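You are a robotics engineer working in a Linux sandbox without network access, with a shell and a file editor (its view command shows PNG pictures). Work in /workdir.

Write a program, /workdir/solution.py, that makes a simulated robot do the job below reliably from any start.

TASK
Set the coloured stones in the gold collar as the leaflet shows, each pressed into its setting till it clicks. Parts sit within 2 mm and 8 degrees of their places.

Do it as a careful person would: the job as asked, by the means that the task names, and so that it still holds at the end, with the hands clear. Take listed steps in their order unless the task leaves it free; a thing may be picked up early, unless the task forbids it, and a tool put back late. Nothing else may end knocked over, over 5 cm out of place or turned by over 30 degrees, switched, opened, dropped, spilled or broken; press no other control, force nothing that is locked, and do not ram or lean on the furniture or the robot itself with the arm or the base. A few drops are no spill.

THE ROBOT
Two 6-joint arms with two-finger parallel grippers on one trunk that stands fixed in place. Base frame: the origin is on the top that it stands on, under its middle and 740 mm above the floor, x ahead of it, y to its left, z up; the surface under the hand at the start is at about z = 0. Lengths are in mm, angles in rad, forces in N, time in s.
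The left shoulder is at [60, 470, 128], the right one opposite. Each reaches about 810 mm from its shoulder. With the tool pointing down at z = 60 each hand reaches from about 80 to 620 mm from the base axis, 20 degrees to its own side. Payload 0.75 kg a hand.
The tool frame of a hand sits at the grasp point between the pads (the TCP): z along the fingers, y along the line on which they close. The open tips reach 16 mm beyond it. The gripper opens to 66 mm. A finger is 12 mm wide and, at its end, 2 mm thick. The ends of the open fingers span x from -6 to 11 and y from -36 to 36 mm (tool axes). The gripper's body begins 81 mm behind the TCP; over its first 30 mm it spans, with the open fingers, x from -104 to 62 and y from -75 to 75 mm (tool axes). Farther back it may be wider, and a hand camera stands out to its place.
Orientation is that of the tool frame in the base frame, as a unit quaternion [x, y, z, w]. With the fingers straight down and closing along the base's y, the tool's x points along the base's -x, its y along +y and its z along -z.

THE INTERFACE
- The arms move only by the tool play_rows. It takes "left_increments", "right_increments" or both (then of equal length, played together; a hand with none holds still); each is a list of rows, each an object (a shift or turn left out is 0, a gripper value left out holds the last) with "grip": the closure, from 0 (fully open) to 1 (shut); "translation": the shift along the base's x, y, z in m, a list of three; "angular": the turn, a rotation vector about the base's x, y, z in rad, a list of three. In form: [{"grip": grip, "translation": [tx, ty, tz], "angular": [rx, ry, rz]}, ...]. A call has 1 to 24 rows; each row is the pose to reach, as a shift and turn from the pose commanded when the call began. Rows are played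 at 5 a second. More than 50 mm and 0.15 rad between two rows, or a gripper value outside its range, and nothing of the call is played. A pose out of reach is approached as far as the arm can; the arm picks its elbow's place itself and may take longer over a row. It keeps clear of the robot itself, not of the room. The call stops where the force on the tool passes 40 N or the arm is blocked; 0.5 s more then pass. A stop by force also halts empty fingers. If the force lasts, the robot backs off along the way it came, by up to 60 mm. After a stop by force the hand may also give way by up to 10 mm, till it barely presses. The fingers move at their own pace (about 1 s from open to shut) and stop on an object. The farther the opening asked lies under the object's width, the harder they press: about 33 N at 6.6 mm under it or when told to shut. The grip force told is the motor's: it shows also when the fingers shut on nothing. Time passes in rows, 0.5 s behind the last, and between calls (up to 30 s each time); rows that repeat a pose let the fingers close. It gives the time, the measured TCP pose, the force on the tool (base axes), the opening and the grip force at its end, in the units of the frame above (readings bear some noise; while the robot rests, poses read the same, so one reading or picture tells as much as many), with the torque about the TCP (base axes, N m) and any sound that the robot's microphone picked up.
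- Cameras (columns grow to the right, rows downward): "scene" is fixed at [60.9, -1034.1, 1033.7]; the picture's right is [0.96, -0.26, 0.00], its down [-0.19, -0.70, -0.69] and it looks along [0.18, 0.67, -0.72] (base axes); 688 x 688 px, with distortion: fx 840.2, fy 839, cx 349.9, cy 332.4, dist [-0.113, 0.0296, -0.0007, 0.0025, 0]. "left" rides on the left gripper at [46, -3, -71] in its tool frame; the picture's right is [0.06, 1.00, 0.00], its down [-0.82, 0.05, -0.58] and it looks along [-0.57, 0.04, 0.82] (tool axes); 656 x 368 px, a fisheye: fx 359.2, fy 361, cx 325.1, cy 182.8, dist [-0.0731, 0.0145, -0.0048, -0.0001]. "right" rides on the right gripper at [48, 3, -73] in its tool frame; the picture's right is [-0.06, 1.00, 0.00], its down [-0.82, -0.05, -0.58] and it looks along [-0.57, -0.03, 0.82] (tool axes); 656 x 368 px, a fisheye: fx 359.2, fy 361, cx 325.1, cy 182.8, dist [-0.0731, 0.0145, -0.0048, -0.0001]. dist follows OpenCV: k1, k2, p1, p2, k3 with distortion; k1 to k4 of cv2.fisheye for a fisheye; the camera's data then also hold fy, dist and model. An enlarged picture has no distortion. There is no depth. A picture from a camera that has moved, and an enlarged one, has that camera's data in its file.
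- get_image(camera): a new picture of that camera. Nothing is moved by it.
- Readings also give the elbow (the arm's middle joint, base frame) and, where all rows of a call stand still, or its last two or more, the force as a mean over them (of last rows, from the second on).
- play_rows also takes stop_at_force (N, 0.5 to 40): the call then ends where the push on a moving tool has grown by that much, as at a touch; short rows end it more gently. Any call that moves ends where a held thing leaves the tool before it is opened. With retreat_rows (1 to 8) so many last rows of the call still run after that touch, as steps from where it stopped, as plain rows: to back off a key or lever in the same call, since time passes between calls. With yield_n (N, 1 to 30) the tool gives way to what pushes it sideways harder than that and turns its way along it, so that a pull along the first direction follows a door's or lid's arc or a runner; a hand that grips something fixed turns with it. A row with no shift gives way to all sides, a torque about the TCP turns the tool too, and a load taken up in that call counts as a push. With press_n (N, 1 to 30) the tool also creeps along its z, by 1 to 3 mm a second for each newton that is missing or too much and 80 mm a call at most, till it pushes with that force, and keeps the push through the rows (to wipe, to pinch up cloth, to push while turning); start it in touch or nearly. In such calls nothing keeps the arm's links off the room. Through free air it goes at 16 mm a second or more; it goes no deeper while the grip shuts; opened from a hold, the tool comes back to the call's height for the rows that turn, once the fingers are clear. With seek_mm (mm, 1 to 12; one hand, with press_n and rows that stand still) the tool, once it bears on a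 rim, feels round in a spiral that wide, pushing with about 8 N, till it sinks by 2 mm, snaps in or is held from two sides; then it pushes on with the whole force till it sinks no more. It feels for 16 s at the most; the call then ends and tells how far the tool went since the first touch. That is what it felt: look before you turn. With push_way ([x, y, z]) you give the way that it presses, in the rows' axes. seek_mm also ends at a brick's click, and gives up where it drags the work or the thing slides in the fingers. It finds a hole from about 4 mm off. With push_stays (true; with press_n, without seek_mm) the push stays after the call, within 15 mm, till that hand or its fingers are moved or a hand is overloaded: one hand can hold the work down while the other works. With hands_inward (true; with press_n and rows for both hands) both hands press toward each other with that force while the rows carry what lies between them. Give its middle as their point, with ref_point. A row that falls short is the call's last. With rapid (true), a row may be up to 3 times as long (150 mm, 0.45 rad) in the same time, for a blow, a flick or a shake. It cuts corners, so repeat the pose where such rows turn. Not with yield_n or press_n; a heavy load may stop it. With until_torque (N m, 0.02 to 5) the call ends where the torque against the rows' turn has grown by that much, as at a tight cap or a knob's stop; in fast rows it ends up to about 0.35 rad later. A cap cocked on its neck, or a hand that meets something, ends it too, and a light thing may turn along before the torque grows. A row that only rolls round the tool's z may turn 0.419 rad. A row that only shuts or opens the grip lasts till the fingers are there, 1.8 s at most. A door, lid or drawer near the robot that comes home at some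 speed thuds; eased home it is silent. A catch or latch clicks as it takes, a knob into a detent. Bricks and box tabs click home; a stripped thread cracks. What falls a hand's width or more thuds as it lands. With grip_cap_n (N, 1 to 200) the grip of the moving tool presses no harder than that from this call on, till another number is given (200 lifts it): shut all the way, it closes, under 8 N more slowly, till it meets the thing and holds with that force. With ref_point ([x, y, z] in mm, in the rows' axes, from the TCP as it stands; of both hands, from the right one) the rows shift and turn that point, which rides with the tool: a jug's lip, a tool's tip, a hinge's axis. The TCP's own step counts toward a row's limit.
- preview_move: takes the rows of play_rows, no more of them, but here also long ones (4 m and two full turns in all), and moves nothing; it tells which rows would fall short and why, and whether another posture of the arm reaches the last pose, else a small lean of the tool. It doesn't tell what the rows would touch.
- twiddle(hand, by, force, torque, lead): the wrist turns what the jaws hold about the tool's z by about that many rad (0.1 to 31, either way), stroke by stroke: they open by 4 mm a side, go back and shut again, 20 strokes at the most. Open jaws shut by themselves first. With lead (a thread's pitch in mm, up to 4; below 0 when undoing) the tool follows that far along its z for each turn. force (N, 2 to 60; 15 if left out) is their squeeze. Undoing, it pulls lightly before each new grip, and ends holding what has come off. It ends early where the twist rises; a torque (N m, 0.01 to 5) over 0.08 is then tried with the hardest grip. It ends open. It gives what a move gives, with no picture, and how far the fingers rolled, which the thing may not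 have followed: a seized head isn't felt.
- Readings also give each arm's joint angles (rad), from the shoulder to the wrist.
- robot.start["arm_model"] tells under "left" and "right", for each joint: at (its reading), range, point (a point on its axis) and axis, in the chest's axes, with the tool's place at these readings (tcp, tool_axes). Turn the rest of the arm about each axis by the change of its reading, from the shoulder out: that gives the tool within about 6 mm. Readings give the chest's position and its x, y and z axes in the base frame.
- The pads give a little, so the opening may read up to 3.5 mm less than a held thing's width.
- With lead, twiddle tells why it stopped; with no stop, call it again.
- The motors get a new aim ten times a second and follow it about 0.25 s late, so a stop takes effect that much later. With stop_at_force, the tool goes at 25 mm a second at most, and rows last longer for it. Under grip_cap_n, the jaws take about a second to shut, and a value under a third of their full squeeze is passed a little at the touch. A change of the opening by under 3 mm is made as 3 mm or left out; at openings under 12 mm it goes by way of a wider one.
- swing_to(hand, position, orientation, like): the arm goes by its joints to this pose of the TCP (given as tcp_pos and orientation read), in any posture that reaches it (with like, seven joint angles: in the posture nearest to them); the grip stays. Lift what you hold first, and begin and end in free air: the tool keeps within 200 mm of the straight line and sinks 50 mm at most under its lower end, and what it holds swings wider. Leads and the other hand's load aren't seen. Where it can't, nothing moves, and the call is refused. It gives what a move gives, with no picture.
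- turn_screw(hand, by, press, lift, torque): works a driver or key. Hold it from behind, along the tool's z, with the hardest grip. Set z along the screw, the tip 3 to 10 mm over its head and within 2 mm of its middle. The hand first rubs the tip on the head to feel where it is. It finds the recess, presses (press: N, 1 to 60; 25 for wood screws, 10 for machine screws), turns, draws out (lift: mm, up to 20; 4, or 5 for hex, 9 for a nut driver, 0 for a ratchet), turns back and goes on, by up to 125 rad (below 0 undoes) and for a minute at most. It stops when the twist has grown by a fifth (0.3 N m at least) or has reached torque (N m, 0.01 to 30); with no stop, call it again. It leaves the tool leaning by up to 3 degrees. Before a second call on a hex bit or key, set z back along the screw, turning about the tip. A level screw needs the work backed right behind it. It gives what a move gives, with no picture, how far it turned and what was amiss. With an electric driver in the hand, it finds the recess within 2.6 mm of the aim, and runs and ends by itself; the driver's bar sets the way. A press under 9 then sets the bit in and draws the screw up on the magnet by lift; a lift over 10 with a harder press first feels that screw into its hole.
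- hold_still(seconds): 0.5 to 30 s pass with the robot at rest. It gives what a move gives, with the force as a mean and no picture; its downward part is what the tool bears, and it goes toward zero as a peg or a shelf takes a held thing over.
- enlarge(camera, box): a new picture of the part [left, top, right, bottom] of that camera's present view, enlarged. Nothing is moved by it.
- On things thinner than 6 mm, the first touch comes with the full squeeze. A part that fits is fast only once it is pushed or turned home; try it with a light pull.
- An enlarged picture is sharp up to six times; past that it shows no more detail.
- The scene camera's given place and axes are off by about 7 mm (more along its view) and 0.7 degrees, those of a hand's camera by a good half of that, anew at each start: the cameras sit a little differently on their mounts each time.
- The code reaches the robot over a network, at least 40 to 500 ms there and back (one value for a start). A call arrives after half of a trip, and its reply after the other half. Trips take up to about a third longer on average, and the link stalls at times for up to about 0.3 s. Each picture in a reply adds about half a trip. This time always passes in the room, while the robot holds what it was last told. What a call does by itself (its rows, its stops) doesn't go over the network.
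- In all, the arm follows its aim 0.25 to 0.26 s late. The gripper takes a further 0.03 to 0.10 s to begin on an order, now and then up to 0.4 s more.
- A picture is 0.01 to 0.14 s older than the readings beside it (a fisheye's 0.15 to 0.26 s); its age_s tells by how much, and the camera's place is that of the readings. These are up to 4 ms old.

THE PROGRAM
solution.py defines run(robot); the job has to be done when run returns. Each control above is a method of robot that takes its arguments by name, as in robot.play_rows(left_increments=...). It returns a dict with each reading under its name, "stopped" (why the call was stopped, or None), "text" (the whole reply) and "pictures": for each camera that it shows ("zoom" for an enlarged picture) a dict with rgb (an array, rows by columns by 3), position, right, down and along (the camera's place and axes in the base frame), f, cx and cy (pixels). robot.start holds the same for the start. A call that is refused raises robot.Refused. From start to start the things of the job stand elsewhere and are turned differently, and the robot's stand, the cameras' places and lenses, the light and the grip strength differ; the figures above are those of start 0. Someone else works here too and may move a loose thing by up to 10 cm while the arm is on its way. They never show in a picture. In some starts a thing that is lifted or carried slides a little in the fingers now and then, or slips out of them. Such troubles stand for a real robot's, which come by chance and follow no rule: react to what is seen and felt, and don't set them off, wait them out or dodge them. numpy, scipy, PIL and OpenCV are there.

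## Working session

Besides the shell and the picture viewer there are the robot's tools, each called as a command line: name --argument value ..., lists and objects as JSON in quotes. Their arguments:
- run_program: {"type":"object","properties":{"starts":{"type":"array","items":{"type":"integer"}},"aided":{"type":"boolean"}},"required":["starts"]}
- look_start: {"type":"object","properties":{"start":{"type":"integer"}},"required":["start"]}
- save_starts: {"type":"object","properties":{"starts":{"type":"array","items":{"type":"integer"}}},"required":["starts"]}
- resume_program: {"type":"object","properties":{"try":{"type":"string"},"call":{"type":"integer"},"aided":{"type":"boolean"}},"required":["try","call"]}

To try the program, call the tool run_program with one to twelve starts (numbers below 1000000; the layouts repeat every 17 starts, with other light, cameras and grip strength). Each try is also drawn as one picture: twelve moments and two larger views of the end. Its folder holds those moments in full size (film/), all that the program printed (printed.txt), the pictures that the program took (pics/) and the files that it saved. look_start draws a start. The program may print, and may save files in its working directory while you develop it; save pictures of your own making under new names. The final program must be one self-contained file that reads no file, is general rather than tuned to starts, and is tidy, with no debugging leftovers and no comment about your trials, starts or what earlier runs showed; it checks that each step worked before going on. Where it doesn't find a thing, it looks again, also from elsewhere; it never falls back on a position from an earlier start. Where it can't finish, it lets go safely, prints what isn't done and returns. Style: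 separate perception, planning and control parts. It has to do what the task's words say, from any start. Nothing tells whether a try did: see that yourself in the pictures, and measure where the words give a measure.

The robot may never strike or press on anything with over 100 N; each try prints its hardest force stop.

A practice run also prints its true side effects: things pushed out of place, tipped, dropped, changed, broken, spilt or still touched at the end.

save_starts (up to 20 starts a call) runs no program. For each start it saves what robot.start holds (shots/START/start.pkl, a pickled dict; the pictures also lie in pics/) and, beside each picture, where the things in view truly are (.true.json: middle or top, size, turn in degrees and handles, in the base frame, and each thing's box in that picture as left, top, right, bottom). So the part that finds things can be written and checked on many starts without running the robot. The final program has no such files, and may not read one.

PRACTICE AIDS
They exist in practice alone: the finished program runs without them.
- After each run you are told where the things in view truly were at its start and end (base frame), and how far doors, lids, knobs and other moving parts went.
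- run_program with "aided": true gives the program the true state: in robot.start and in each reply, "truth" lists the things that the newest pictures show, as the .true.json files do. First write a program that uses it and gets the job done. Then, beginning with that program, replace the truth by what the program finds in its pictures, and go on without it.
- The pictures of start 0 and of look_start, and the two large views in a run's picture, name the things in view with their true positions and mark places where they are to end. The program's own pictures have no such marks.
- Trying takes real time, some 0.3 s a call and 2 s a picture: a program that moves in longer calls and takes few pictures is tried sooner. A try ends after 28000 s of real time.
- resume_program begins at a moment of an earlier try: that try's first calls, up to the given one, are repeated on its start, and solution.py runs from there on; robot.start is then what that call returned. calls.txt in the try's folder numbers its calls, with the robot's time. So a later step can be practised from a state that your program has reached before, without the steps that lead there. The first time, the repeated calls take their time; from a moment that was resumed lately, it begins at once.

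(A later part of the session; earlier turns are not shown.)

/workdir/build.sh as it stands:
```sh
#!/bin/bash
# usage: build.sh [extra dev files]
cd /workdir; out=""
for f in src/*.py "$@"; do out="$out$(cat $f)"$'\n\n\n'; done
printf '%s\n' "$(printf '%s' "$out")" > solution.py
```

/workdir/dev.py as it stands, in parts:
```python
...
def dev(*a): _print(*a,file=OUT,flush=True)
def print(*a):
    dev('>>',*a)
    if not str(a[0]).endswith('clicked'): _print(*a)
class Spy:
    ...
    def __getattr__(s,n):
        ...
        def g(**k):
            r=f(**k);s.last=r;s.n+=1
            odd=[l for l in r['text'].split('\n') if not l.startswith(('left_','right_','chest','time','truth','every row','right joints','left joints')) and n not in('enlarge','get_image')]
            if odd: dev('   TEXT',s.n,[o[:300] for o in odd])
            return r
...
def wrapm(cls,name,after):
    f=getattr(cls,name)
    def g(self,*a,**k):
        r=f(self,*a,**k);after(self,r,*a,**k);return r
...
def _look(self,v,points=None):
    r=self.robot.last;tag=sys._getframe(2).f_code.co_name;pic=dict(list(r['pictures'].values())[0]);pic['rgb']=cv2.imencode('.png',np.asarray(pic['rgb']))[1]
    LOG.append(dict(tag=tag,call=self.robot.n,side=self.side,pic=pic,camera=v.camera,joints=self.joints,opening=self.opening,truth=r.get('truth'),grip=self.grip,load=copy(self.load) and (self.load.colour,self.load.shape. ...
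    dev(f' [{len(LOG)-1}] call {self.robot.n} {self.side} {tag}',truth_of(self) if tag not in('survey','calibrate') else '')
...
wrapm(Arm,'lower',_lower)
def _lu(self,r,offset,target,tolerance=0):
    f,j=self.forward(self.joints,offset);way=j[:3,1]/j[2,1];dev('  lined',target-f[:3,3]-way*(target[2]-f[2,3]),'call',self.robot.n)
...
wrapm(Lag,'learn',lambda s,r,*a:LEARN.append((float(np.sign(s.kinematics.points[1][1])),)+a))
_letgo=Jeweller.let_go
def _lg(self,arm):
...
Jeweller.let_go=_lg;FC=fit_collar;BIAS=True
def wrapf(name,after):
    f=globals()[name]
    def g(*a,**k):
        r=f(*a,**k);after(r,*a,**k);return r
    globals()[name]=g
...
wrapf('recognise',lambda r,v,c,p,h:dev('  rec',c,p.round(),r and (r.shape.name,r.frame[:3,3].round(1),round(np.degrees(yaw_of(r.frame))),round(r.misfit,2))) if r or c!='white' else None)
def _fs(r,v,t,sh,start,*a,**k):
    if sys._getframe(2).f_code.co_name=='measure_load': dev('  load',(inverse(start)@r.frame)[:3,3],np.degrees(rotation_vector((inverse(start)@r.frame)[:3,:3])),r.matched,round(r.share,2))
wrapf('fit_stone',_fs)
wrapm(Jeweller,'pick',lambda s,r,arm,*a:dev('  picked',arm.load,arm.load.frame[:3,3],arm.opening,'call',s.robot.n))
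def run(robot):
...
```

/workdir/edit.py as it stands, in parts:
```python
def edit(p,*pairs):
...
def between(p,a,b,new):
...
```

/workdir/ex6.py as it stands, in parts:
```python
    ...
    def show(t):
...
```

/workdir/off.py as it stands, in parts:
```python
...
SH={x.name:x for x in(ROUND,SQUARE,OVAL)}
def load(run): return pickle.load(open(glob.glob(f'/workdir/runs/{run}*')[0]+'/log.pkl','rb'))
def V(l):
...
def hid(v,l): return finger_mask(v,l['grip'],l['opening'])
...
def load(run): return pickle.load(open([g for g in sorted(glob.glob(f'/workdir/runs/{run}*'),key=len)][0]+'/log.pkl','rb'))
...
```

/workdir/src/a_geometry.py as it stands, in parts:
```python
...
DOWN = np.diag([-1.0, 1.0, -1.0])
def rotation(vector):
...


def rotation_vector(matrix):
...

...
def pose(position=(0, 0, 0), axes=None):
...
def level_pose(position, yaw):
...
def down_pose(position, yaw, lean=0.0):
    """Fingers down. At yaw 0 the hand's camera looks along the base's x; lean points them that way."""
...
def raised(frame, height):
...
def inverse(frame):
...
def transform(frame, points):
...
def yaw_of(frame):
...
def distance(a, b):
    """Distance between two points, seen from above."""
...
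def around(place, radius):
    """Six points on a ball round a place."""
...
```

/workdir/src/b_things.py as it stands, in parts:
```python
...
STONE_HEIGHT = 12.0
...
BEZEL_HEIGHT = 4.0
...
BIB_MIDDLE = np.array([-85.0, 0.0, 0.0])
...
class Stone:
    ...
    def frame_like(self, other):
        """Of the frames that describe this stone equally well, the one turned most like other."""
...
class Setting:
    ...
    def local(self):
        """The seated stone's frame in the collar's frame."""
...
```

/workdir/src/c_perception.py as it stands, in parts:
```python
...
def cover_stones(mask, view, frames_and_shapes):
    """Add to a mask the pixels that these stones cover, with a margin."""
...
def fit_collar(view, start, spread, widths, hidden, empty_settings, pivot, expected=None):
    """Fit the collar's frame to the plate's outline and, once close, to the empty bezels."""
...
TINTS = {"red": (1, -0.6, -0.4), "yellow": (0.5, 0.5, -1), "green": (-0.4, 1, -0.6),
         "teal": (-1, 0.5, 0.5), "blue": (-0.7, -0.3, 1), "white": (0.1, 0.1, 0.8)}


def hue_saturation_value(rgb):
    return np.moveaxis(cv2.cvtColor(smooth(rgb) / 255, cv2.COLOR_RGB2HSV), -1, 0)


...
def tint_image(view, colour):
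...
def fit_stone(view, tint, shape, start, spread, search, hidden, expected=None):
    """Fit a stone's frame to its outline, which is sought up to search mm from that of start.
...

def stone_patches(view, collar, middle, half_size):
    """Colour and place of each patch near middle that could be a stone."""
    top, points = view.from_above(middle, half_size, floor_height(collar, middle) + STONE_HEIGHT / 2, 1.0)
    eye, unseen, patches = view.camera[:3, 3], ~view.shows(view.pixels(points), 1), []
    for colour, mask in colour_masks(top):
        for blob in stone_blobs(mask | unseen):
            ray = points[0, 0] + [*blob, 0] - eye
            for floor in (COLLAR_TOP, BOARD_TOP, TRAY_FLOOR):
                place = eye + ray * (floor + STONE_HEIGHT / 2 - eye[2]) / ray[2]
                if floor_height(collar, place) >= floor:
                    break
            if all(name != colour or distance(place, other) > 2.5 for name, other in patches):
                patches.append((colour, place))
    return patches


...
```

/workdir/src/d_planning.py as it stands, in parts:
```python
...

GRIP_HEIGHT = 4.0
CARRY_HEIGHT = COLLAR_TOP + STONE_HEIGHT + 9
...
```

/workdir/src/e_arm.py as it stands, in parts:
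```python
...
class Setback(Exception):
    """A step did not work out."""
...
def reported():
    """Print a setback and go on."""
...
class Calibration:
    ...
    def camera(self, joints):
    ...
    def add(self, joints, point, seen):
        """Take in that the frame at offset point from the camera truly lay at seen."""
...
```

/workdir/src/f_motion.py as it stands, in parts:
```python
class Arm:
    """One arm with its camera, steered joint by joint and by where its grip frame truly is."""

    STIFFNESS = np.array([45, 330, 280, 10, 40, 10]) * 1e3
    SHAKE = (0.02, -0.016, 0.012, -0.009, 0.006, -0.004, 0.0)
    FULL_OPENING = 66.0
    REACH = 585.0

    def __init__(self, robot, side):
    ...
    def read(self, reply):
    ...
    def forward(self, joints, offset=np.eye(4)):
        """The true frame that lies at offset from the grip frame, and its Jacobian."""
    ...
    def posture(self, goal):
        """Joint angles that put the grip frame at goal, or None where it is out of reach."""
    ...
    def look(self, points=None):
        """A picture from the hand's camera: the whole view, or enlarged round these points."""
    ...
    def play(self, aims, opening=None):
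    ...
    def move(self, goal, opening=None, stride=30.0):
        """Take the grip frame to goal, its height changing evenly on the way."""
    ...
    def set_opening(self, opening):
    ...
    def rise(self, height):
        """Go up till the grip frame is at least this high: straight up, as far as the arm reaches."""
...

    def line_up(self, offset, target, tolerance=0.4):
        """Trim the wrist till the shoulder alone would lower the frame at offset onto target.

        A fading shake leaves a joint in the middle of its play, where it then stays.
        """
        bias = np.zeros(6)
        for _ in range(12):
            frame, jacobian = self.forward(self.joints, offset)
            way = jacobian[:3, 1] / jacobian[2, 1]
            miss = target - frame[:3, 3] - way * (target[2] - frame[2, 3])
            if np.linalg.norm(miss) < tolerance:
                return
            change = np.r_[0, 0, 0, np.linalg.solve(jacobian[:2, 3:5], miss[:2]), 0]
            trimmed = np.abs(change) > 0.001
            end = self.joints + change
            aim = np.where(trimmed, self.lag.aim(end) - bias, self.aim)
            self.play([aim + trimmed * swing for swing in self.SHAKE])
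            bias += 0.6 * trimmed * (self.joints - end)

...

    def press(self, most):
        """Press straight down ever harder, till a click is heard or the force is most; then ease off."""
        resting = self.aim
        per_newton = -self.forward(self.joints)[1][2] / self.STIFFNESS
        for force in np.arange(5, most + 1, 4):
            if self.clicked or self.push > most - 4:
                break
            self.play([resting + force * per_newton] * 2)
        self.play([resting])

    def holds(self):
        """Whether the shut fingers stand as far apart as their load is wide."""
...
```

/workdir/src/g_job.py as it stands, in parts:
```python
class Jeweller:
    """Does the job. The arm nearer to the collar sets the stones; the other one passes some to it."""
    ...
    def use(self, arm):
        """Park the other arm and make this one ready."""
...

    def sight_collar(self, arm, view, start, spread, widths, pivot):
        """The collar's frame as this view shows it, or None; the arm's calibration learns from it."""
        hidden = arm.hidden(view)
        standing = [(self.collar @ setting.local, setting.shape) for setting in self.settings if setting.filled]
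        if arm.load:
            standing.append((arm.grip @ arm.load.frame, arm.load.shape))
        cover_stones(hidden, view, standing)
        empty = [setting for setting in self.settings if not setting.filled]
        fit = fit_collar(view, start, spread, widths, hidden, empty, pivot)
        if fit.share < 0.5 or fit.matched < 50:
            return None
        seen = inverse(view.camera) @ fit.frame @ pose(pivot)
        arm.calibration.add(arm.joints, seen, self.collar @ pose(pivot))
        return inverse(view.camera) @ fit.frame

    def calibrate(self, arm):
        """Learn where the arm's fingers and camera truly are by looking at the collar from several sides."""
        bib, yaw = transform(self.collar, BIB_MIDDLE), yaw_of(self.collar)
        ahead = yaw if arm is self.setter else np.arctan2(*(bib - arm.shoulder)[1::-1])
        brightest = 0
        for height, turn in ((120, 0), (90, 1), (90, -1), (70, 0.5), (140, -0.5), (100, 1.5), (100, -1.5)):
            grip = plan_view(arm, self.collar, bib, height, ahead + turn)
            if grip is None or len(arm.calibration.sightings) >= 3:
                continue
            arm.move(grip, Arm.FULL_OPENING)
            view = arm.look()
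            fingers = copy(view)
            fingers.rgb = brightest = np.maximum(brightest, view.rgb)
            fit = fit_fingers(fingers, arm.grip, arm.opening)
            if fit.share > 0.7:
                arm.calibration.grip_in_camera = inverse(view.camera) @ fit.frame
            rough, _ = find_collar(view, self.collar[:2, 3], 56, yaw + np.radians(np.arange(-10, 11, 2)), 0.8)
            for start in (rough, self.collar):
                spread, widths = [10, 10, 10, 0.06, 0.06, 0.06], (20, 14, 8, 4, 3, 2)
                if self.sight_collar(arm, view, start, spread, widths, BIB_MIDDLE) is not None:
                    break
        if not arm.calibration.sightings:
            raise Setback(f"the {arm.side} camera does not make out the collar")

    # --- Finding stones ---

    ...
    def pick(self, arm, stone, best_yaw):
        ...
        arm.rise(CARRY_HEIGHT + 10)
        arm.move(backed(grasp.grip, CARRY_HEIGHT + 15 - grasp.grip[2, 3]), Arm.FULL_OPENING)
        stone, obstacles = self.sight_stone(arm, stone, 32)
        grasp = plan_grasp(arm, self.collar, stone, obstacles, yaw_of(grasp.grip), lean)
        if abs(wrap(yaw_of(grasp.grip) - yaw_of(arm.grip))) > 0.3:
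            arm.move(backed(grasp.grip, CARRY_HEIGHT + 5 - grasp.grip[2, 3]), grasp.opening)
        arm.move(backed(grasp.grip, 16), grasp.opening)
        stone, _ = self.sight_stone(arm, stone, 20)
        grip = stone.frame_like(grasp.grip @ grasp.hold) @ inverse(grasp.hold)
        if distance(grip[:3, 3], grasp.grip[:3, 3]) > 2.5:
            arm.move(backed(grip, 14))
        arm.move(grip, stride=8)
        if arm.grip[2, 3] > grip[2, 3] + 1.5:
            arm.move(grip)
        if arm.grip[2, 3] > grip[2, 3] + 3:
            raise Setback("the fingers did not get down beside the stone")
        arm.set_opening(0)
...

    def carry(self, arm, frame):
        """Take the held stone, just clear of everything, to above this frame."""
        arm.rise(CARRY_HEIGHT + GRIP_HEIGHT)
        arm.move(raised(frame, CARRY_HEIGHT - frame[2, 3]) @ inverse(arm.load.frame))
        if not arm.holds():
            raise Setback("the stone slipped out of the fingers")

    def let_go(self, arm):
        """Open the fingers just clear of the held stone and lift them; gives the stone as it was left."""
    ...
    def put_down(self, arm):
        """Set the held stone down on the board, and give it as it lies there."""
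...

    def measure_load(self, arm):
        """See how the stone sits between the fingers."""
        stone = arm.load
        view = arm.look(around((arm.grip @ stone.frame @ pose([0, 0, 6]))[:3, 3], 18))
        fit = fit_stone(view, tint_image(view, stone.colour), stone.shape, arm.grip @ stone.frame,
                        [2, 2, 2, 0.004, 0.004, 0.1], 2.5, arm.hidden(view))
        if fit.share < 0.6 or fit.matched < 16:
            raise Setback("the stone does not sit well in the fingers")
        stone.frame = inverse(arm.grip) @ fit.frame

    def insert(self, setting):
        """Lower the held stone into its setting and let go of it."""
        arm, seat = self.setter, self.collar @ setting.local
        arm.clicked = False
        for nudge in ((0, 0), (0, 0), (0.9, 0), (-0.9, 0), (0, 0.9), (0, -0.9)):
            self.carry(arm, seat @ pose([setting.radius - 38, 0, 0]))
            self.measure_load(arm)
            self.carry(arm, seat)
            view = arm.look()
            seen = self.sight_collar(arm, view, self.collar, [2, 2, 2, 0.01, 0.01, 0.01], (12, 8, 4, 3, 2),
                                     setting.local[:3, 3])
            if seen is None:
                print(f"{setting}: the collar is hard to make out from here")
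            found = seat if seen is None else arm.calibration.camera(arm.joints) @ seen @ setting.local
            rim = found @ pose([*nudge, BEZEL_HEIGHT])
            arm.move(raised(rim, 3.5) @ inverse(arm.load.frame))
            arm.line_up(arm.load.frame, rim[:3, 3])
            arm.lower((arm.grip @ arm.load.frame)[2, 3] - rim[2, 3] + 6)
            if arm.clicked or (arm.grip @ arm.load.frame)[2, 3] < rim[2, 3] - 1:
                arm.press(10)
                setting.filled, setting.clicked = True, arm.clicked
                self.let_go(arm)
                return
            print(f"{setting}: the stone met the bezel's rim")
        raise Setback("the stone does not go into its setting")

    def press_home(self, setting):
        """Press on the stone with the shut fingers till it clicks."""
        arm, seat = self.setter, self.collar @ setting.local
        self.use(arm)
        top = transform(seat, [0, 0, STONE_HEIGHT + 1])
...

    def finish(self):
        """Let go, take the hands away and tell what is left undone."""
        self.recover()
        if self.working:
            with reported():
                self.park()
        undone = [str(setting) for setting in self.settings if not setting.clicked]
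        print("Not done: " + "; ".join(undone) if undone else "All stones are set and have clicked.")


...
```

```bash
cd /workdir && python - <<'EOF'
from edit import *
edit('src/d_planning.py',('GRIP_HEIGHT = 4.0','GRIP_HEIGHT = 5.0'))
between('src/f_motion.py','    def line_up','    def press','''    def approach(self, goal, height, offset=np.eye(4), tolerance=0.4):
        """Take the frame at offset to this height, from where the shoulder alone lowers it to goal."""
        joints = self.posture(goal @ inverse(offset))
        if joints is None:
            raise Setback(f"a place is out of the {self.side} arm's reach")
        self.move(self.forward(joints + height * SHOULDER / self.forward(joints)[1][2, 1])[0])
        self.line_up(goal[:3, 3], offset, tolerance)

    def line_up(self, target, offset, tolerance):
        """Trim the wrist till the shoulder alone would lower the frame at offset onto target.

        A fading shake leaves a joint in the middle of its play, where it then stays.
        """
        bias = np.zeros(6)
        for _ in range(12):
            frame, jacobian = self.forward(self.joints, offset)
            way = jacobian[:3, 1] / jacobian[2, 1]
            miss = target - frame[:3, 3] - way * (target[2] - frame[2, 3])
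            if np.linalg.norm(miss) < tolerance:
                return
            change = np.r_[0, 0, 0, np.linalg.solve(jacobian[:2, 3:5], miss[:2]), 0]
            trimmed = np.abs(change) > 0.001
            end = self.joints + change
            aim = np.where(trimmed, self.lag.aim(end) - bias, self.aim)
            self.play([aim + trimmed * swing for swing in self.SHAKE])
            bias += 0.6 * trimmed * (self.joints - end)

    def lower(self, depth):
        """Let the shoulder alone lower the hand by depth, or till it rests on something."""
        per_mm = SHOULDER / -self.forward(self.joints)[1][2, 1]
        aim = np.where(SHOULDER, self.lag.aim(self.joints, SHOULDER), self.aim)
        self.play([aim + per_mm * depth * share for share in (0.1, 0.4, 0.7, 1, 1)])

    def lower_to(self, height):
        """Let the shoulder alone lower the grip frame to this height, in ever smaller steps."""
        self.lower(max(self.grip[2, 3] - height - 2, 0))
        for _ in range(3):
            rest = min(self.grip[2, 3] - height, 3)
            if rest > 0.4:
                self.play([self.aim + 0.9 * rest * SHOULDER / -self.forward(self.joints)[1][2, 1]] * 2)

''')
edit('src/f_motion.py',('class Arm:','SHOULDER = np.eye(6)[1]\n\n\nclass Arm:'))
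between('src/g_job.py','    def sight_collar','    def calibrate','''    def sight_collar(self, arm, view, start, spread, widths, pivot):
        """The collar's frame as this view shows it, or None."""
        hidden = arm.hidden(view)
        standing = [(self.collar @ setting.local, setting.shape) for setting in self.settings if setting.filled]
        if arm.load:
            standing.append((arm.grip @ arm.load.frame, arm.load.shape))
        cover_stones(hidden, view, standing)
        empty = [setting for setting in self.settings if not setting.filled]
        fit = fit_collar(view, start, spread, widths, hidden, empty, pivot)
        return fit.frame if fit.share >= 0.5 and fit.matched >= 50 else None

    def sight_setting(self, setting, learn=True):
        """A setting's frame as the setter's camera shows it now; its calibration may learn from that."""
        arm, view, seat = self.setter, self.setter.look(), self.collar @ setting.local
        collar = self.sight_collar(arm, view, self.collar, [2, 2, 2, 0.01, 0.01, 0.01], (12, 8, 4, 3, 2),
                                   setting.local[:3, 3])
        if collar is None:
            return seat
        seen = inverse(view.camera) @ collar @ setting.local
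        if learn:
            arm.calibration.add(arm.joints, seen, seat)
        return arm.calibration.camera(arm.joints) @ seen

''')
edit('src/g_job.py',('''                spread, widths = [10, 10, 10, 0.06, 0.06, 0.06], (20, 14, 8, 4, 3, 2)
                if self.sight_collar(arm, view, start, spread, widths, BIB_MIDDLE) is not None:
                    break
''','''                spread, widths = [10, 10, 10, 0.06, 0.06, 0.06], (20, 14, 8, 4, 3, 2)
                collar = self.sight_collar(arm, view, start, spread, widths, BIB_MIDDLE)
                if collar is not None:
                    arm.calibration.add(arm.joints, inverse(view.camera) @ collar @ pose(BIB_MIDDLE),
                                        self.collar @ pose(BIB_MIDDLE))
                    break
'''))
between('src/g_job.py','        grip = stone.frame_like(grasp.grip @ grasp.hold)','    def carry','''        self.take(arm, stone, grasp.hold)
        self.last_seen = []

    def take(self, arm, stone, hold):
        """From just above a stone, lower the open fingers round it and shut them."""
        frame = stone.frame_like(arm.grip @ hold)
        grip = frame @ inverse(hold)
        arm.approach(grip, 8, tolerance=1.0)
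        arm.lower_to(grip[2, 3])
        if arm.grip[2, 3] > grip[2, 3] + 1.5:
            raise Setback("the fingers did not get down beside the stone")
        arm.set_opening(0)
        middle = transform(inverse(arm.grip), stone.place) * [1, 0, 1]
        pitch = rotation_vector(arm.grip[:3, :3].T @ grip[:3, :3])[1]
        held = pose(middle, rotation([0, pitch, 0]) @ hold[:3, :3]) @ pose([0, 0, -STONE_HEIGHT / 2])
        arm.load = Stone(stone.colour, stone.shape, held)
        if not arm.holds():
            raise Setback("the fingers did not close on the stone")

''')
between('src/g_job.py','    def measure_load','    def finish','''    def measure_load(self, arm):
        """See how the stone sits between the fingers."""
        expected = Stone(arm.load.colour, arm.load.shape, arm.grip @ arm.load.frame)
        view = arm.look(around(expected.place, 19))
        frame = fit_held_stone(view, expected, arm.hidden(view))
        if frame is None:
            raise Setback("the stone does not sit well in the fingers")
        arm.load.frame = inverse(arm.grip) @ frame

    def insert(self, setting):
        """Lower the held stone into its setting and let go of it."""
        arm, seat = self.setter, self.collar @ setting.local
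        arm.clicked = False
        for nudge in ((0, 0), (0, 0), (0.7, 0), (-0.7, 0), (0, 0.7), (0, -0.7)):
            self.carry(arm, seat @ pose([setting.radius - 38, 0, 0]))
            self.measure_load(arm)
            self.carry(arm, seat)
            rim = self.sight_setting(setting) @ pose([*nudge, BEZEL_HEIGHT])
            arm.approach(rim, 3.5, arm.load.frame)
            arm.lower((arm.grip @ arm.load.frame)[2, 3] - rim[2, 3] + 6)
            height = (inverse(self.sight_setting(setting, learn=False)) @ arm.grip @ arm.load.frame)[2, 3]
            if height > BEZEL_HEIGHT + 4:
                self.put_down(arm)
                self.lift_out(setting)
                raise Setback("a stone already lay in the setting")
            if arm.clicked or height < BEZEL_HEIGHT - 1.7:
                setting.filled, setting.clicked = True, arm.clicked
                self.let_go(arm)
                return
            print(f"{setting}: the stone met the bezel's rim")
        raise Setback("the stone does not go into its setting")

    def go_over(self, setting, opening):
        """Bring the setter's empty fingers over a setting, and give the setting's frame."""
        arm, seat = self.setter, self.collar @ setting.local
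        self.use(arm)
        if distance(arm.grip[:3, 3], seat[:3, 3]) > 10:
            arm.rise(CARRY_HEIGHT + 10)
            arm.move(down_pose(transform(seat, [0, 0, 30]), yaw_of(seat)))
        arm.set_opening(opening)
        return self.sight_setting(setting)

    def press_home(self, setting):
        """Press on the stone with the shut fingers till it clicks."""
        arm = self.setter
        seat = self.go_over(setting, 0)
        top = down_pose(transform(seat, [0, 0, STONE_HEIGHT + 2]), yaw_of(seat))
        arm.clicked = False
        for _ in range(3):
            arm.approach(top, 4, tolerance=0.8)
            arm.lower(arm.grip[2, 3] - top[2, 3] + 6)
            if not arm.clicked and arm.grip[2, 3] < top[2, 3] - 3.5:
                setting.filled, self.last_seen = False, [top[:3, 3]]
                raise Setback("the stone is not in its setting")
            with reported():
                arm.press(36)
            setting.clicked = arm.clicked
            arm.rise(CARRY_HEIGHT + 10)
            if setting.clicked:
                return
        self.lift_out(setting)
        raise Setback("no click was heard")

    def lift_out(self, setting):
        """Take a stone that lies loose in a setting and put it on the board."""
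        seat = self.go_over(setting, 2 * setting.shape.half_width + 9)
        setting.filled, self.last_seen = False, [seat[:3, 3]]
        self.take(self.setter, Stone(setting.colour, setting.shape, raised(seat, 1.5)),
                  pose([0, 0, GRIP_HEIGHT], DOWN))
        self.put_down(self.setter)

''')
edit('src/c_perception.py',('''def stone_patches''','''def fit_held_stone(view, stone, hidden):
    """The frame of a stone that may have slid or turned in the fingers, or None if it does not show."""
    tint, spread = tint_image(view, stone.colour), [2, 2, 2, 0.004, 0.004, 0.1]
    turns = (0, -0.2, 0.2, -0.4, 0.4) if stone.shape.symmetry else (0,)
    fits = [fit_stone(view, tint, stone.shape, stone.frame @ level_pose((shift, 0, 0), turn), spread, 2.5, hidden)
            for shift in (0, -3, 3) for turn in turns]
    fit = max(fits, key=lambda fit: fit.matched)
    return fit.frame @ pose(-HELD_BIAS) if fit.share >= 0.5 and fit.matched >= 16 else None


def stone_patches'''),
('''def hue_saturation_value''','''# The outline of a held stone makes it seem this much farther from the camera, and higher, than it is.
HELD_BIAS = np.array([0.55, 0.0, 0.7])


def hue_saturation_value'''))
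edit('src/c_perception.py',('''"white": (0.1, 0.1, 0.8)}


# The outline''','''"white": (0.1, 0.1, 0.8)}

# The outline'''))
s=open('dev.py').read()
a=s.index("_letgo=Jeweller.let_go");b=s.index("def wrapf")
s=s[:a]+'''def _ss(self,r,setting,learn=True):
    if not learn: dev('  SITS',setting.shape.name,transform(inverse(r),(self.setter.grip@self.setter.load.frame)[:3,3]),'gripz',self.setter.load.frame[2,3].round(1))
wrapm(Jeweller,'sight_setting',_ss)
'''+s[b:]
s=s.replace("def _lu(self,r,offset,target,tolerance=0):","def _lu(self,r,target,offset,tolerance=0):")
a=s.index("def _fs(");b=s.index("wrapm(Jeweller,'pick'")
s=s[:a]+'''wrapf('fit_held_stone',lambda r,v,st,h:dev('  load',r is not None and ((inverse(st.frame)@r)[:3,3],np.degrees(rotation_vector((inverse(st.frame)@r)[:3,:3])))))
'''+s[b:]
s=s.replace("wrapm(Jeweller,'pick'","wrapm(Jeweller,'take'").replace("'every row',","'every row','stops so far',")
s=s.replace("tag=sys._getframe(2).f_code.co_name;","tag=sys._getframe(2).f_code.co_name;tag=tag if tag!='sight_setting' else ('sits' if not sys._getframe(2).f_locals['learn'] else sys._getframe(4).f_code.co_name);")
open('dev.py','w').write(s)
EOF
./build.sh && cat > tmp/t28.py <<'EOF'
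exec(open('/workdir/off.py').read())
D=[]
for run in sys.argv[1:]:
    L,M=load(run)
    for i,l in enumerate(L):
        if l['tag']!='measure_load': continue
        v=V(l);st=Stone(l['load'][0],SH[l['load'][1]],l['grip']@l['load'][2]);r=fit_held_stone(v,st,hid(v,l))
        if r is None: print(run,i,'none');continue
        d=inverse(st.frame)@r@pose(HELD_BIAS);x=np.r_[d[:3,3],np.degrees(yaw_of(d))]
        if np.abs(x[:3]).max()>1.6 or abs(x[3])>3: print(run,i,st,x)
        if l['load'][0]=='white': print('   w',x)
EOF
time python tmp/t28.py 017_start6 017_start7 017_start9
```

```text
   w [ 0.03 -0.2   0.5   0.09]
   w [ 0.67 -0.19  0.27  0.1 ]
017_start6 53 red square stone [ 1.88 -0.21  0.58  0.24]
017_start6 85 teal oval stone [  0.05   0.02  -0.27 -13.15]
017_start6 106 red oval stone [ 0.01 -0.01 -0.11 -7.88]
   w [-0.51 -0.03  0.63  0.01]
   w [-0.39 -0.1  -0.04  0.06]
017_start7 381 teal oval stone [ 0.33 -0.03  0.49  3.23]
017_start7 400 red oval stone [ 0.57 -0.01 -0.11 13.47]
   w [ 0.14 -0.36  0.21 -0.09]
   w [-0.8  -0.35  0.34  0.11]
real	0m7.593s
user	0m7.452s
sys	0m0.303s
```

```bash
cd /workdir && ./build.sh dev.py && python -m pyflakes solution.py 2>&1 | head
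```

```text
python3.13: No module named pyflakes
```

run_program --starts '[7,4,8,10]' --aided true

```text
start 7: the program ran to its end; ended at 1270 s after 864 calls; force stops 0; side effects: none; picture: runs/018_start7/film.png
truly, at the start (base frame, mm): white round stone middle [305.0, -282.0, 10.0], turned -74.0 degrees; green square stone middle [367.0, 237.0, 10.0], turned 87.0 degrees; yellow round stone middle [425.0, 234.0, 10.0], turned 25.0 degrees; red square stone middle [338.0, -317.0, 10.0], turned -40.0 degrees; yellow round stone middle [248.0, -290.0, 10.0], turned -4.0 degrees; green square stone middle [363.0, 159.0, 10.0], turned 82.0 degrees; white round stone middle [315.0, -360.0, 10.0], turned 79.0 degrees; blue oval stone middle [421.0, 157.0, 10.0], turned 59.0 degrees; teal oval stone middle [451.0, 194.0, 10.0], turned -22.0 degrees; red oval stone middle [394.0, 197.0, 10.0], turned -4.0 degrees; red oval stone middle [225.0, -332.0, 10.0], turned 39.0 degrees; teal oval stone middle [337.0, 200.0, 10.0], turned -82.0 degrees; blue oval stone middle [258.0, -367.0, 10.0], turned 17.0 degrees; white ladybird earring middle [409.0, 447.0, 5.0], turned -48.0 degrees; red ladybird earring middle [344.0, 446.0, 5.0], turned -132.0 degrees; green ladybird earring middle [412.0, 373.0, 5.0], turned -109.0 degrees
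truly, at the end (base frame, mm): white round stone middle [284.0, -2.0, 27.0], turned -74.0 degrees; green square stone middle [261.0, -18.0, 27.0], turned -45.0 degrees; yellow round stone middle [245.0, -42.0, 27.0], turned 26.0 degrees; red square stone middle [240.0, -70.0, 27.0], turned 90.0 degrees; yellow round stone middle [245.0, -98.0, 27.0], turned -1.0 degrees; green square stone middle [261.0, -122.0, 27.0], turned 45.0 degrees; white round stone middle [284.0, -139.0, 27.0], turned 78.0 degrees; blue oval stone middle [255.0, 15.0, 27.0], turned 30.0 degrees; teal oval stone middle [228.0, -13.0, 27.0], turned -123.0 degrees; red oval stone middle [213.0, -50.0, 27.0], turned 80.0 degrees; red oval stone middle [213.0, -90.0, 27.0], turned 101.0 degrees; teal oval stone middle [228.0, -127.0, 27.0], turned -58.0 degrees; blue oval stone middle [255.0, -155.0, 27.0], turned -34.0 degrees; red ladybird earring middle [344.0, 446.0, 5.0], turned -132.0 degrees; red ladybird earring middle [271.0, 449.0, 5.0], turned -129.0 degrees; white ladybird earring middle [339.0, 379.0, 5.0], turned -102.0 degrees
yellow round stone at +22 degrees: the stone met the bezel's rim
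yellow round stone at +22 degrees: the stone met the bezel's rim
yellow round stone at +22 degrees: the stone met the bezel's rim
yellow round stone at +22 degrees: the stone met the bezel's rim
yellow round stone at +22 degrees: the stone met the bezel's rim
yellow round stone at +22 degrees: the stone met the bezel's rim
yellow round stone at +22 degrees: the stone does not go into its setting
red oval stone at -11 degrees: the stone met the bezel's rim
red oval stone at -11 degrees: the stone met the bezel's rim
red oval stone at +11 degrees: the stone met the bezel's rim
red oval stone at +11 degrees: the stone met the bezel's rim
red oval stone at +11 degrees: the stone met the bezel's rim
red oval stone at +11 degrees: the stone met the bezel's rim
All stones are set and have clicked.

start 4: the program ran to its end; ended at 1283 s after 888 calls; force stops 0; side effects: none; picture: runs/018_start4/film.png
truly, at the start (base frame, mm): white round stone middle [359.0, -316.0, 10.0], turned -88.0 degrees; green square stone middle [241.0, 258.0, 10.0], turned 65.0 degrees; yellow round stone middle [294.0, 234.0, 10.0], turned 3.0 degrees; red square stone middle [382.0, -358.0, 10.0], turned -55.0 degrees; yellow round stone middle [301.0, -309.0, 10.0], turned -18.0 degrees; green square stone middle [208.0, 187.0, 10.0], turned 61.0 degrees; white round stone middle [350.0, -394.0, 10.0], turned 65.0 degrees; blue oval stone middle [261.0, 163.0, 10.0], turned 37.0 degrees; teal oval stone middle [303.0, 186.0, 10.0], turned -44.0 degrees; red oval stone middle [251.0, 210.0, 10.0], turned -26.0 degrees; red oval stone middle [269.0, -345.0, 10.0], turned 25.0 degrees; teal oval stone middle [199.0, 234.0, 10.0], turned -104.0 degrees; blue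 oval stone middle [292.0, -387.0, 10.0], turned 3.0 degrees; white ladybird earring middle [409.0, 447.0, 5.0], turned -48.0 degrees; red ladybird earring middle [344.0, 446.0, 5.0], turned -132.0 degrees; green ladybird earring middle [412.0, 373.0, 5.0], turned -109.0 degrees
truly, at the end (base frame, mm): white round stone middle [284.0, -2.0, 27.0], turned -58.0 degrees; green square stone middle [261.0, -18.0, 27.0], turned -45.0 degrees; yellow round stone middle [245.0, -42.0, 27.0], turned -11.0 degrees; red square stone middle [240.0, -70.0, 27.0], turned 180.0 degrees; yellow round stone middle [245.0, -98.0, 27.0], turned -18.0 degrees; green square stone middle [261.0, -122.0, 27.0], turned 134.0 degrees; white round stone middle [284.0, -139.0, 27.0], turned 50.0 degrees; blue oval stone middle [255.0, 15.0, 27.0], turned 34.0 degrees; teal oval stone middle [228.0, -127.0, 27.0], turned -55.0 degrees; red oval stone middle [213.0, -50.0, 27.0], turned -101.0 degrees; red oval stone middle [213.0, -90.0, 27.0], turned 103.0 degrees; teal oval stone middle [228.0, -13.0, 27.0], turned -124.0 degrees; blue oval stone middle [255.0, -155.0, 27.0], turned -34.0 degrees; red ladybird earring middle [344.0, 446.0, 5.0], turned -132.0 degrees; white ladybird earring middle [339.0, 379.0, 5.0], turned -102.0 degrees; green ladybird earring middle [207.0, 451.0, 5.0], turned -127.0 degrees
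teal oval stone at -33 degrees: the stone met the bezel's rim
teal oval stone at -33 degrees: the stone met the bezel's rim
teal oval stone at -33 degrees: the stone met the bezel's rim
teal oval stone at -33 degrees: the stone met the bezel's rim
teal oval stone at -33 degrees: the stone met the bezel's rim
teal oval stone at -33 degrees: the stone met the bezel's rim
teal oval stone at -33 degrees: the stone does not go into its setting
teal oval stone at -33 degrees: the stone met the bezel's rim
red oval stone at +11 degrees: the stone is not where it was
red oval stone at +11 degrees: the stone met the bezel's rim
red oval stone at +11 degrees: the stone met the bezel's rim
red oval stone at +11 degrees: the stone met the bezel's rim
red oval stone at +11 degrees: the stone met the bezel's rim
red oval stone at +11 degrees: the stone met the bezel's rim
red oval stone at +11 degrees: the stone met the bezel's rim
red oval stone at +11 degrees: the stone does not go into its setting
All stones are set and have clicked.

start 8: the program ran to its end; ended at 1098 s after 729 calls; force stops 0; side effects: none; picture: runs/018_start8/film.png
truly, at the start (base frame, mm): white round stone middle [274.0, -297.0, 10.0], turned -98.0 degrees; green square stone middle [371.0, 248.0, 10.0], turned 57.0 degrees; yellow round stone middle [420.0, 217.0, 10.0], turned -5.0 degrees; red square stone middle [289.0, -342.0, 10.0], turned -65.0 degrees; yellow round stone middle [218.0, -279.0, 10.0], turned -29.0 degrees; green square stone middle [329.0, 182.0, 10.0], turned 53.0 degrees; white round stone middle [251.0, -371.0, 10.0], turned 54.0 degrees; blue oval stone middle [378.0, 151.0, 10.0], turned 30.0 degrees; teal oval stone middle [423.0, 169.0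, 10.0], turned -52.0 degrees; red oval stone middle [375.0, 199.0, 10.0], turned -34.0 degrees; red oval stone middle [180.0, -308.0, 10.0], turned 15.0 degrees; teal oval stone middle [327.0, 230.0, 10.0], turned -111.0 degrees; blue oval stone middle [195.0, -354.0, 10.0], turned -7.0 degrees; white ladybird earring middle [409.0, 447.0, 5.0], turned -48.0 degrees; red ladybird earring middle [344.0, 446.0, 5.0], turned -132.0 degrees; green ladybird earring middle [412.0, 373.0, 5.0], turned -109.0 degrees
truly, at the end (base frame, mm): white round stone middle [284.0, -139.0, 27.0], turned -99.0 degrees; green square stone middle [261.0, -18.0, 27.0], turned 46.0 degrees; yellow round stone middle [245.0, -42.0, 27.0], turned -2.0 degrees; red square stone middle [240.0, -70.0, 27.0], turned -90.0 degrees; yellow round stone middle [245.0, -98.0, 27.0], turned -30.0 degrees; green square stone middle [261.0, -122.0, 27.0], turned 38.0 degrees; white round stone middle [284.0, -2.0, 27.0], turned 53.0 degrees; blue oval stone middle [255.0, 15.0, 27.0], turned 36.0 degrees; teal oval stone middle [228.0, -127.0, 27.0], turned -58.0 degrees; red oval stone middle [213.0, -50.0, 27.0], turned -101.0 degrees; red oval stone middle [213.0, -90.0, 27.0], turned 101.0 degrees; teal oval stone middle [228.0, -13.0, 27.0], turned -124.0 degrees; blue oval stone middle [255.0, -155.0, 27.0], turned -32.0 degrees; red ladybird earring middle [344.0, 446.0, 5.0], turned -132.0 degrees; red ladybird earring middle [271.0, 449.0, 5.0], turned -129.0 degrees; white ladybird earring middle [339.0, 379.0, 5.0], turned -102.0 degrees
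white round stone at -66 degrees: the stone is not where it was
red oval stone at +11 degrees: the stone met the bezel's rim
All stones are set and have clicked.

start 10: the program ran to its end; ended at 1411 s after 730 calls; force stops 0; side effects: none; picture: runs/018_start10/film.png
truly, at the start (base frame, mm): white round stone middle [300.0, -286.0, 10.0], turned -95.0 degrees; green square stone middle [240.0, 238.0, 10.0], turned 79.0 degrees; yellow round stone middle [297.0, 227.0, 10.0], turned 17.0 degrees; red square stone middle [318.0, -330.0, 10.0], turned -61.0 degrees; yellow round stone middle [244.0, -272.0, 10.0], turned -25.0 degrees; green square stone middle [226.0, 161.0, 10.0], turned 75.0 degrees; white round stone middle [282.0, -361.0, 10.0], turned 58.0 degrees; blue oval stone middle [283.0, 151.0, 10.0], turned 52.0 degrees; teal oval stone middle [318.0, 184.0, 10.0], turned -30.0 degrees; red oval stone middle [262.0, 194.0, 10.0], turned -12.0 degrees; red oval stone middle [207.0, -303.0, 10.0], turned 18.0 degrees; teal oval stone middle [206.0, 205.0, 10.0], turned -89.0 degrees; blue oval stone middle [225.0, -348.0, 10.0], turned -4.0 degrees; white ladybird earring middle [409.0, 447.0, 5.0], turned -48.0 degrees; red ladybird earring middle [344.0, 446.0, 5.0], turned -132.0 degrees; green ladybird earring middle [412.0, 373.0, 5.0], turned -109.0 degrees
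truly, at the end (base frame, mm): white round stone middle [284.0, -2.0, 27.0], turned -95.0 degrees; green square stone middle [261.0, -18.0, 27.0], turned 45.0 degrees; yellow round stone middle [245.0, -42.0, 27.0], turned -1.0 degrees; red square stone middle [240.0, -70.0, 27.0], turned 0.0 degrees; yellow round stone middle [245.0, -98.0, 27.0], turned -26.0 degrees; green square stone middle [261.0, -122.0, 27.0], turned 44.0 degrees; white round stone middle [284.0, -139.0, 27.0], turned 55.0 degrees; blue oval stone middle [255.0, 15.0, 27.0], turned 36.0 degrees; teal oval stone middle [228.0, -13.0, 27.0], turned -127.0 degrees; red oval stone middle [213.0, -50.0, 27.0], turned -101.0 degrees; red oval stone middle [213.0, -90.0, 27.0], turned 100.0 degrees; teal oval stone middle [228.0, -127.0, 27.0], turned -56.0 degrees; blue oval stone middle [255.0, -155.0, 27.0], turned -34.0 degrees; red ladybird earring middle [344.0, 446.0, 5.0], turned -132.0 degrees; white ladybird earring middle [339.0, 379.0, 5.0], turned -102.0 degrees; green ladybird earring middle [207.0, 451.0, 5.0], turned -127.0 degrees
blue oval stone at -55 degrees: the stone met the bezel's rim
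red oval stone at +11 degrees: the stone met the bezel's rim
red oval stone at +11 degrees: the stone met the bezel's rim
All stones are set and have clicked.
```

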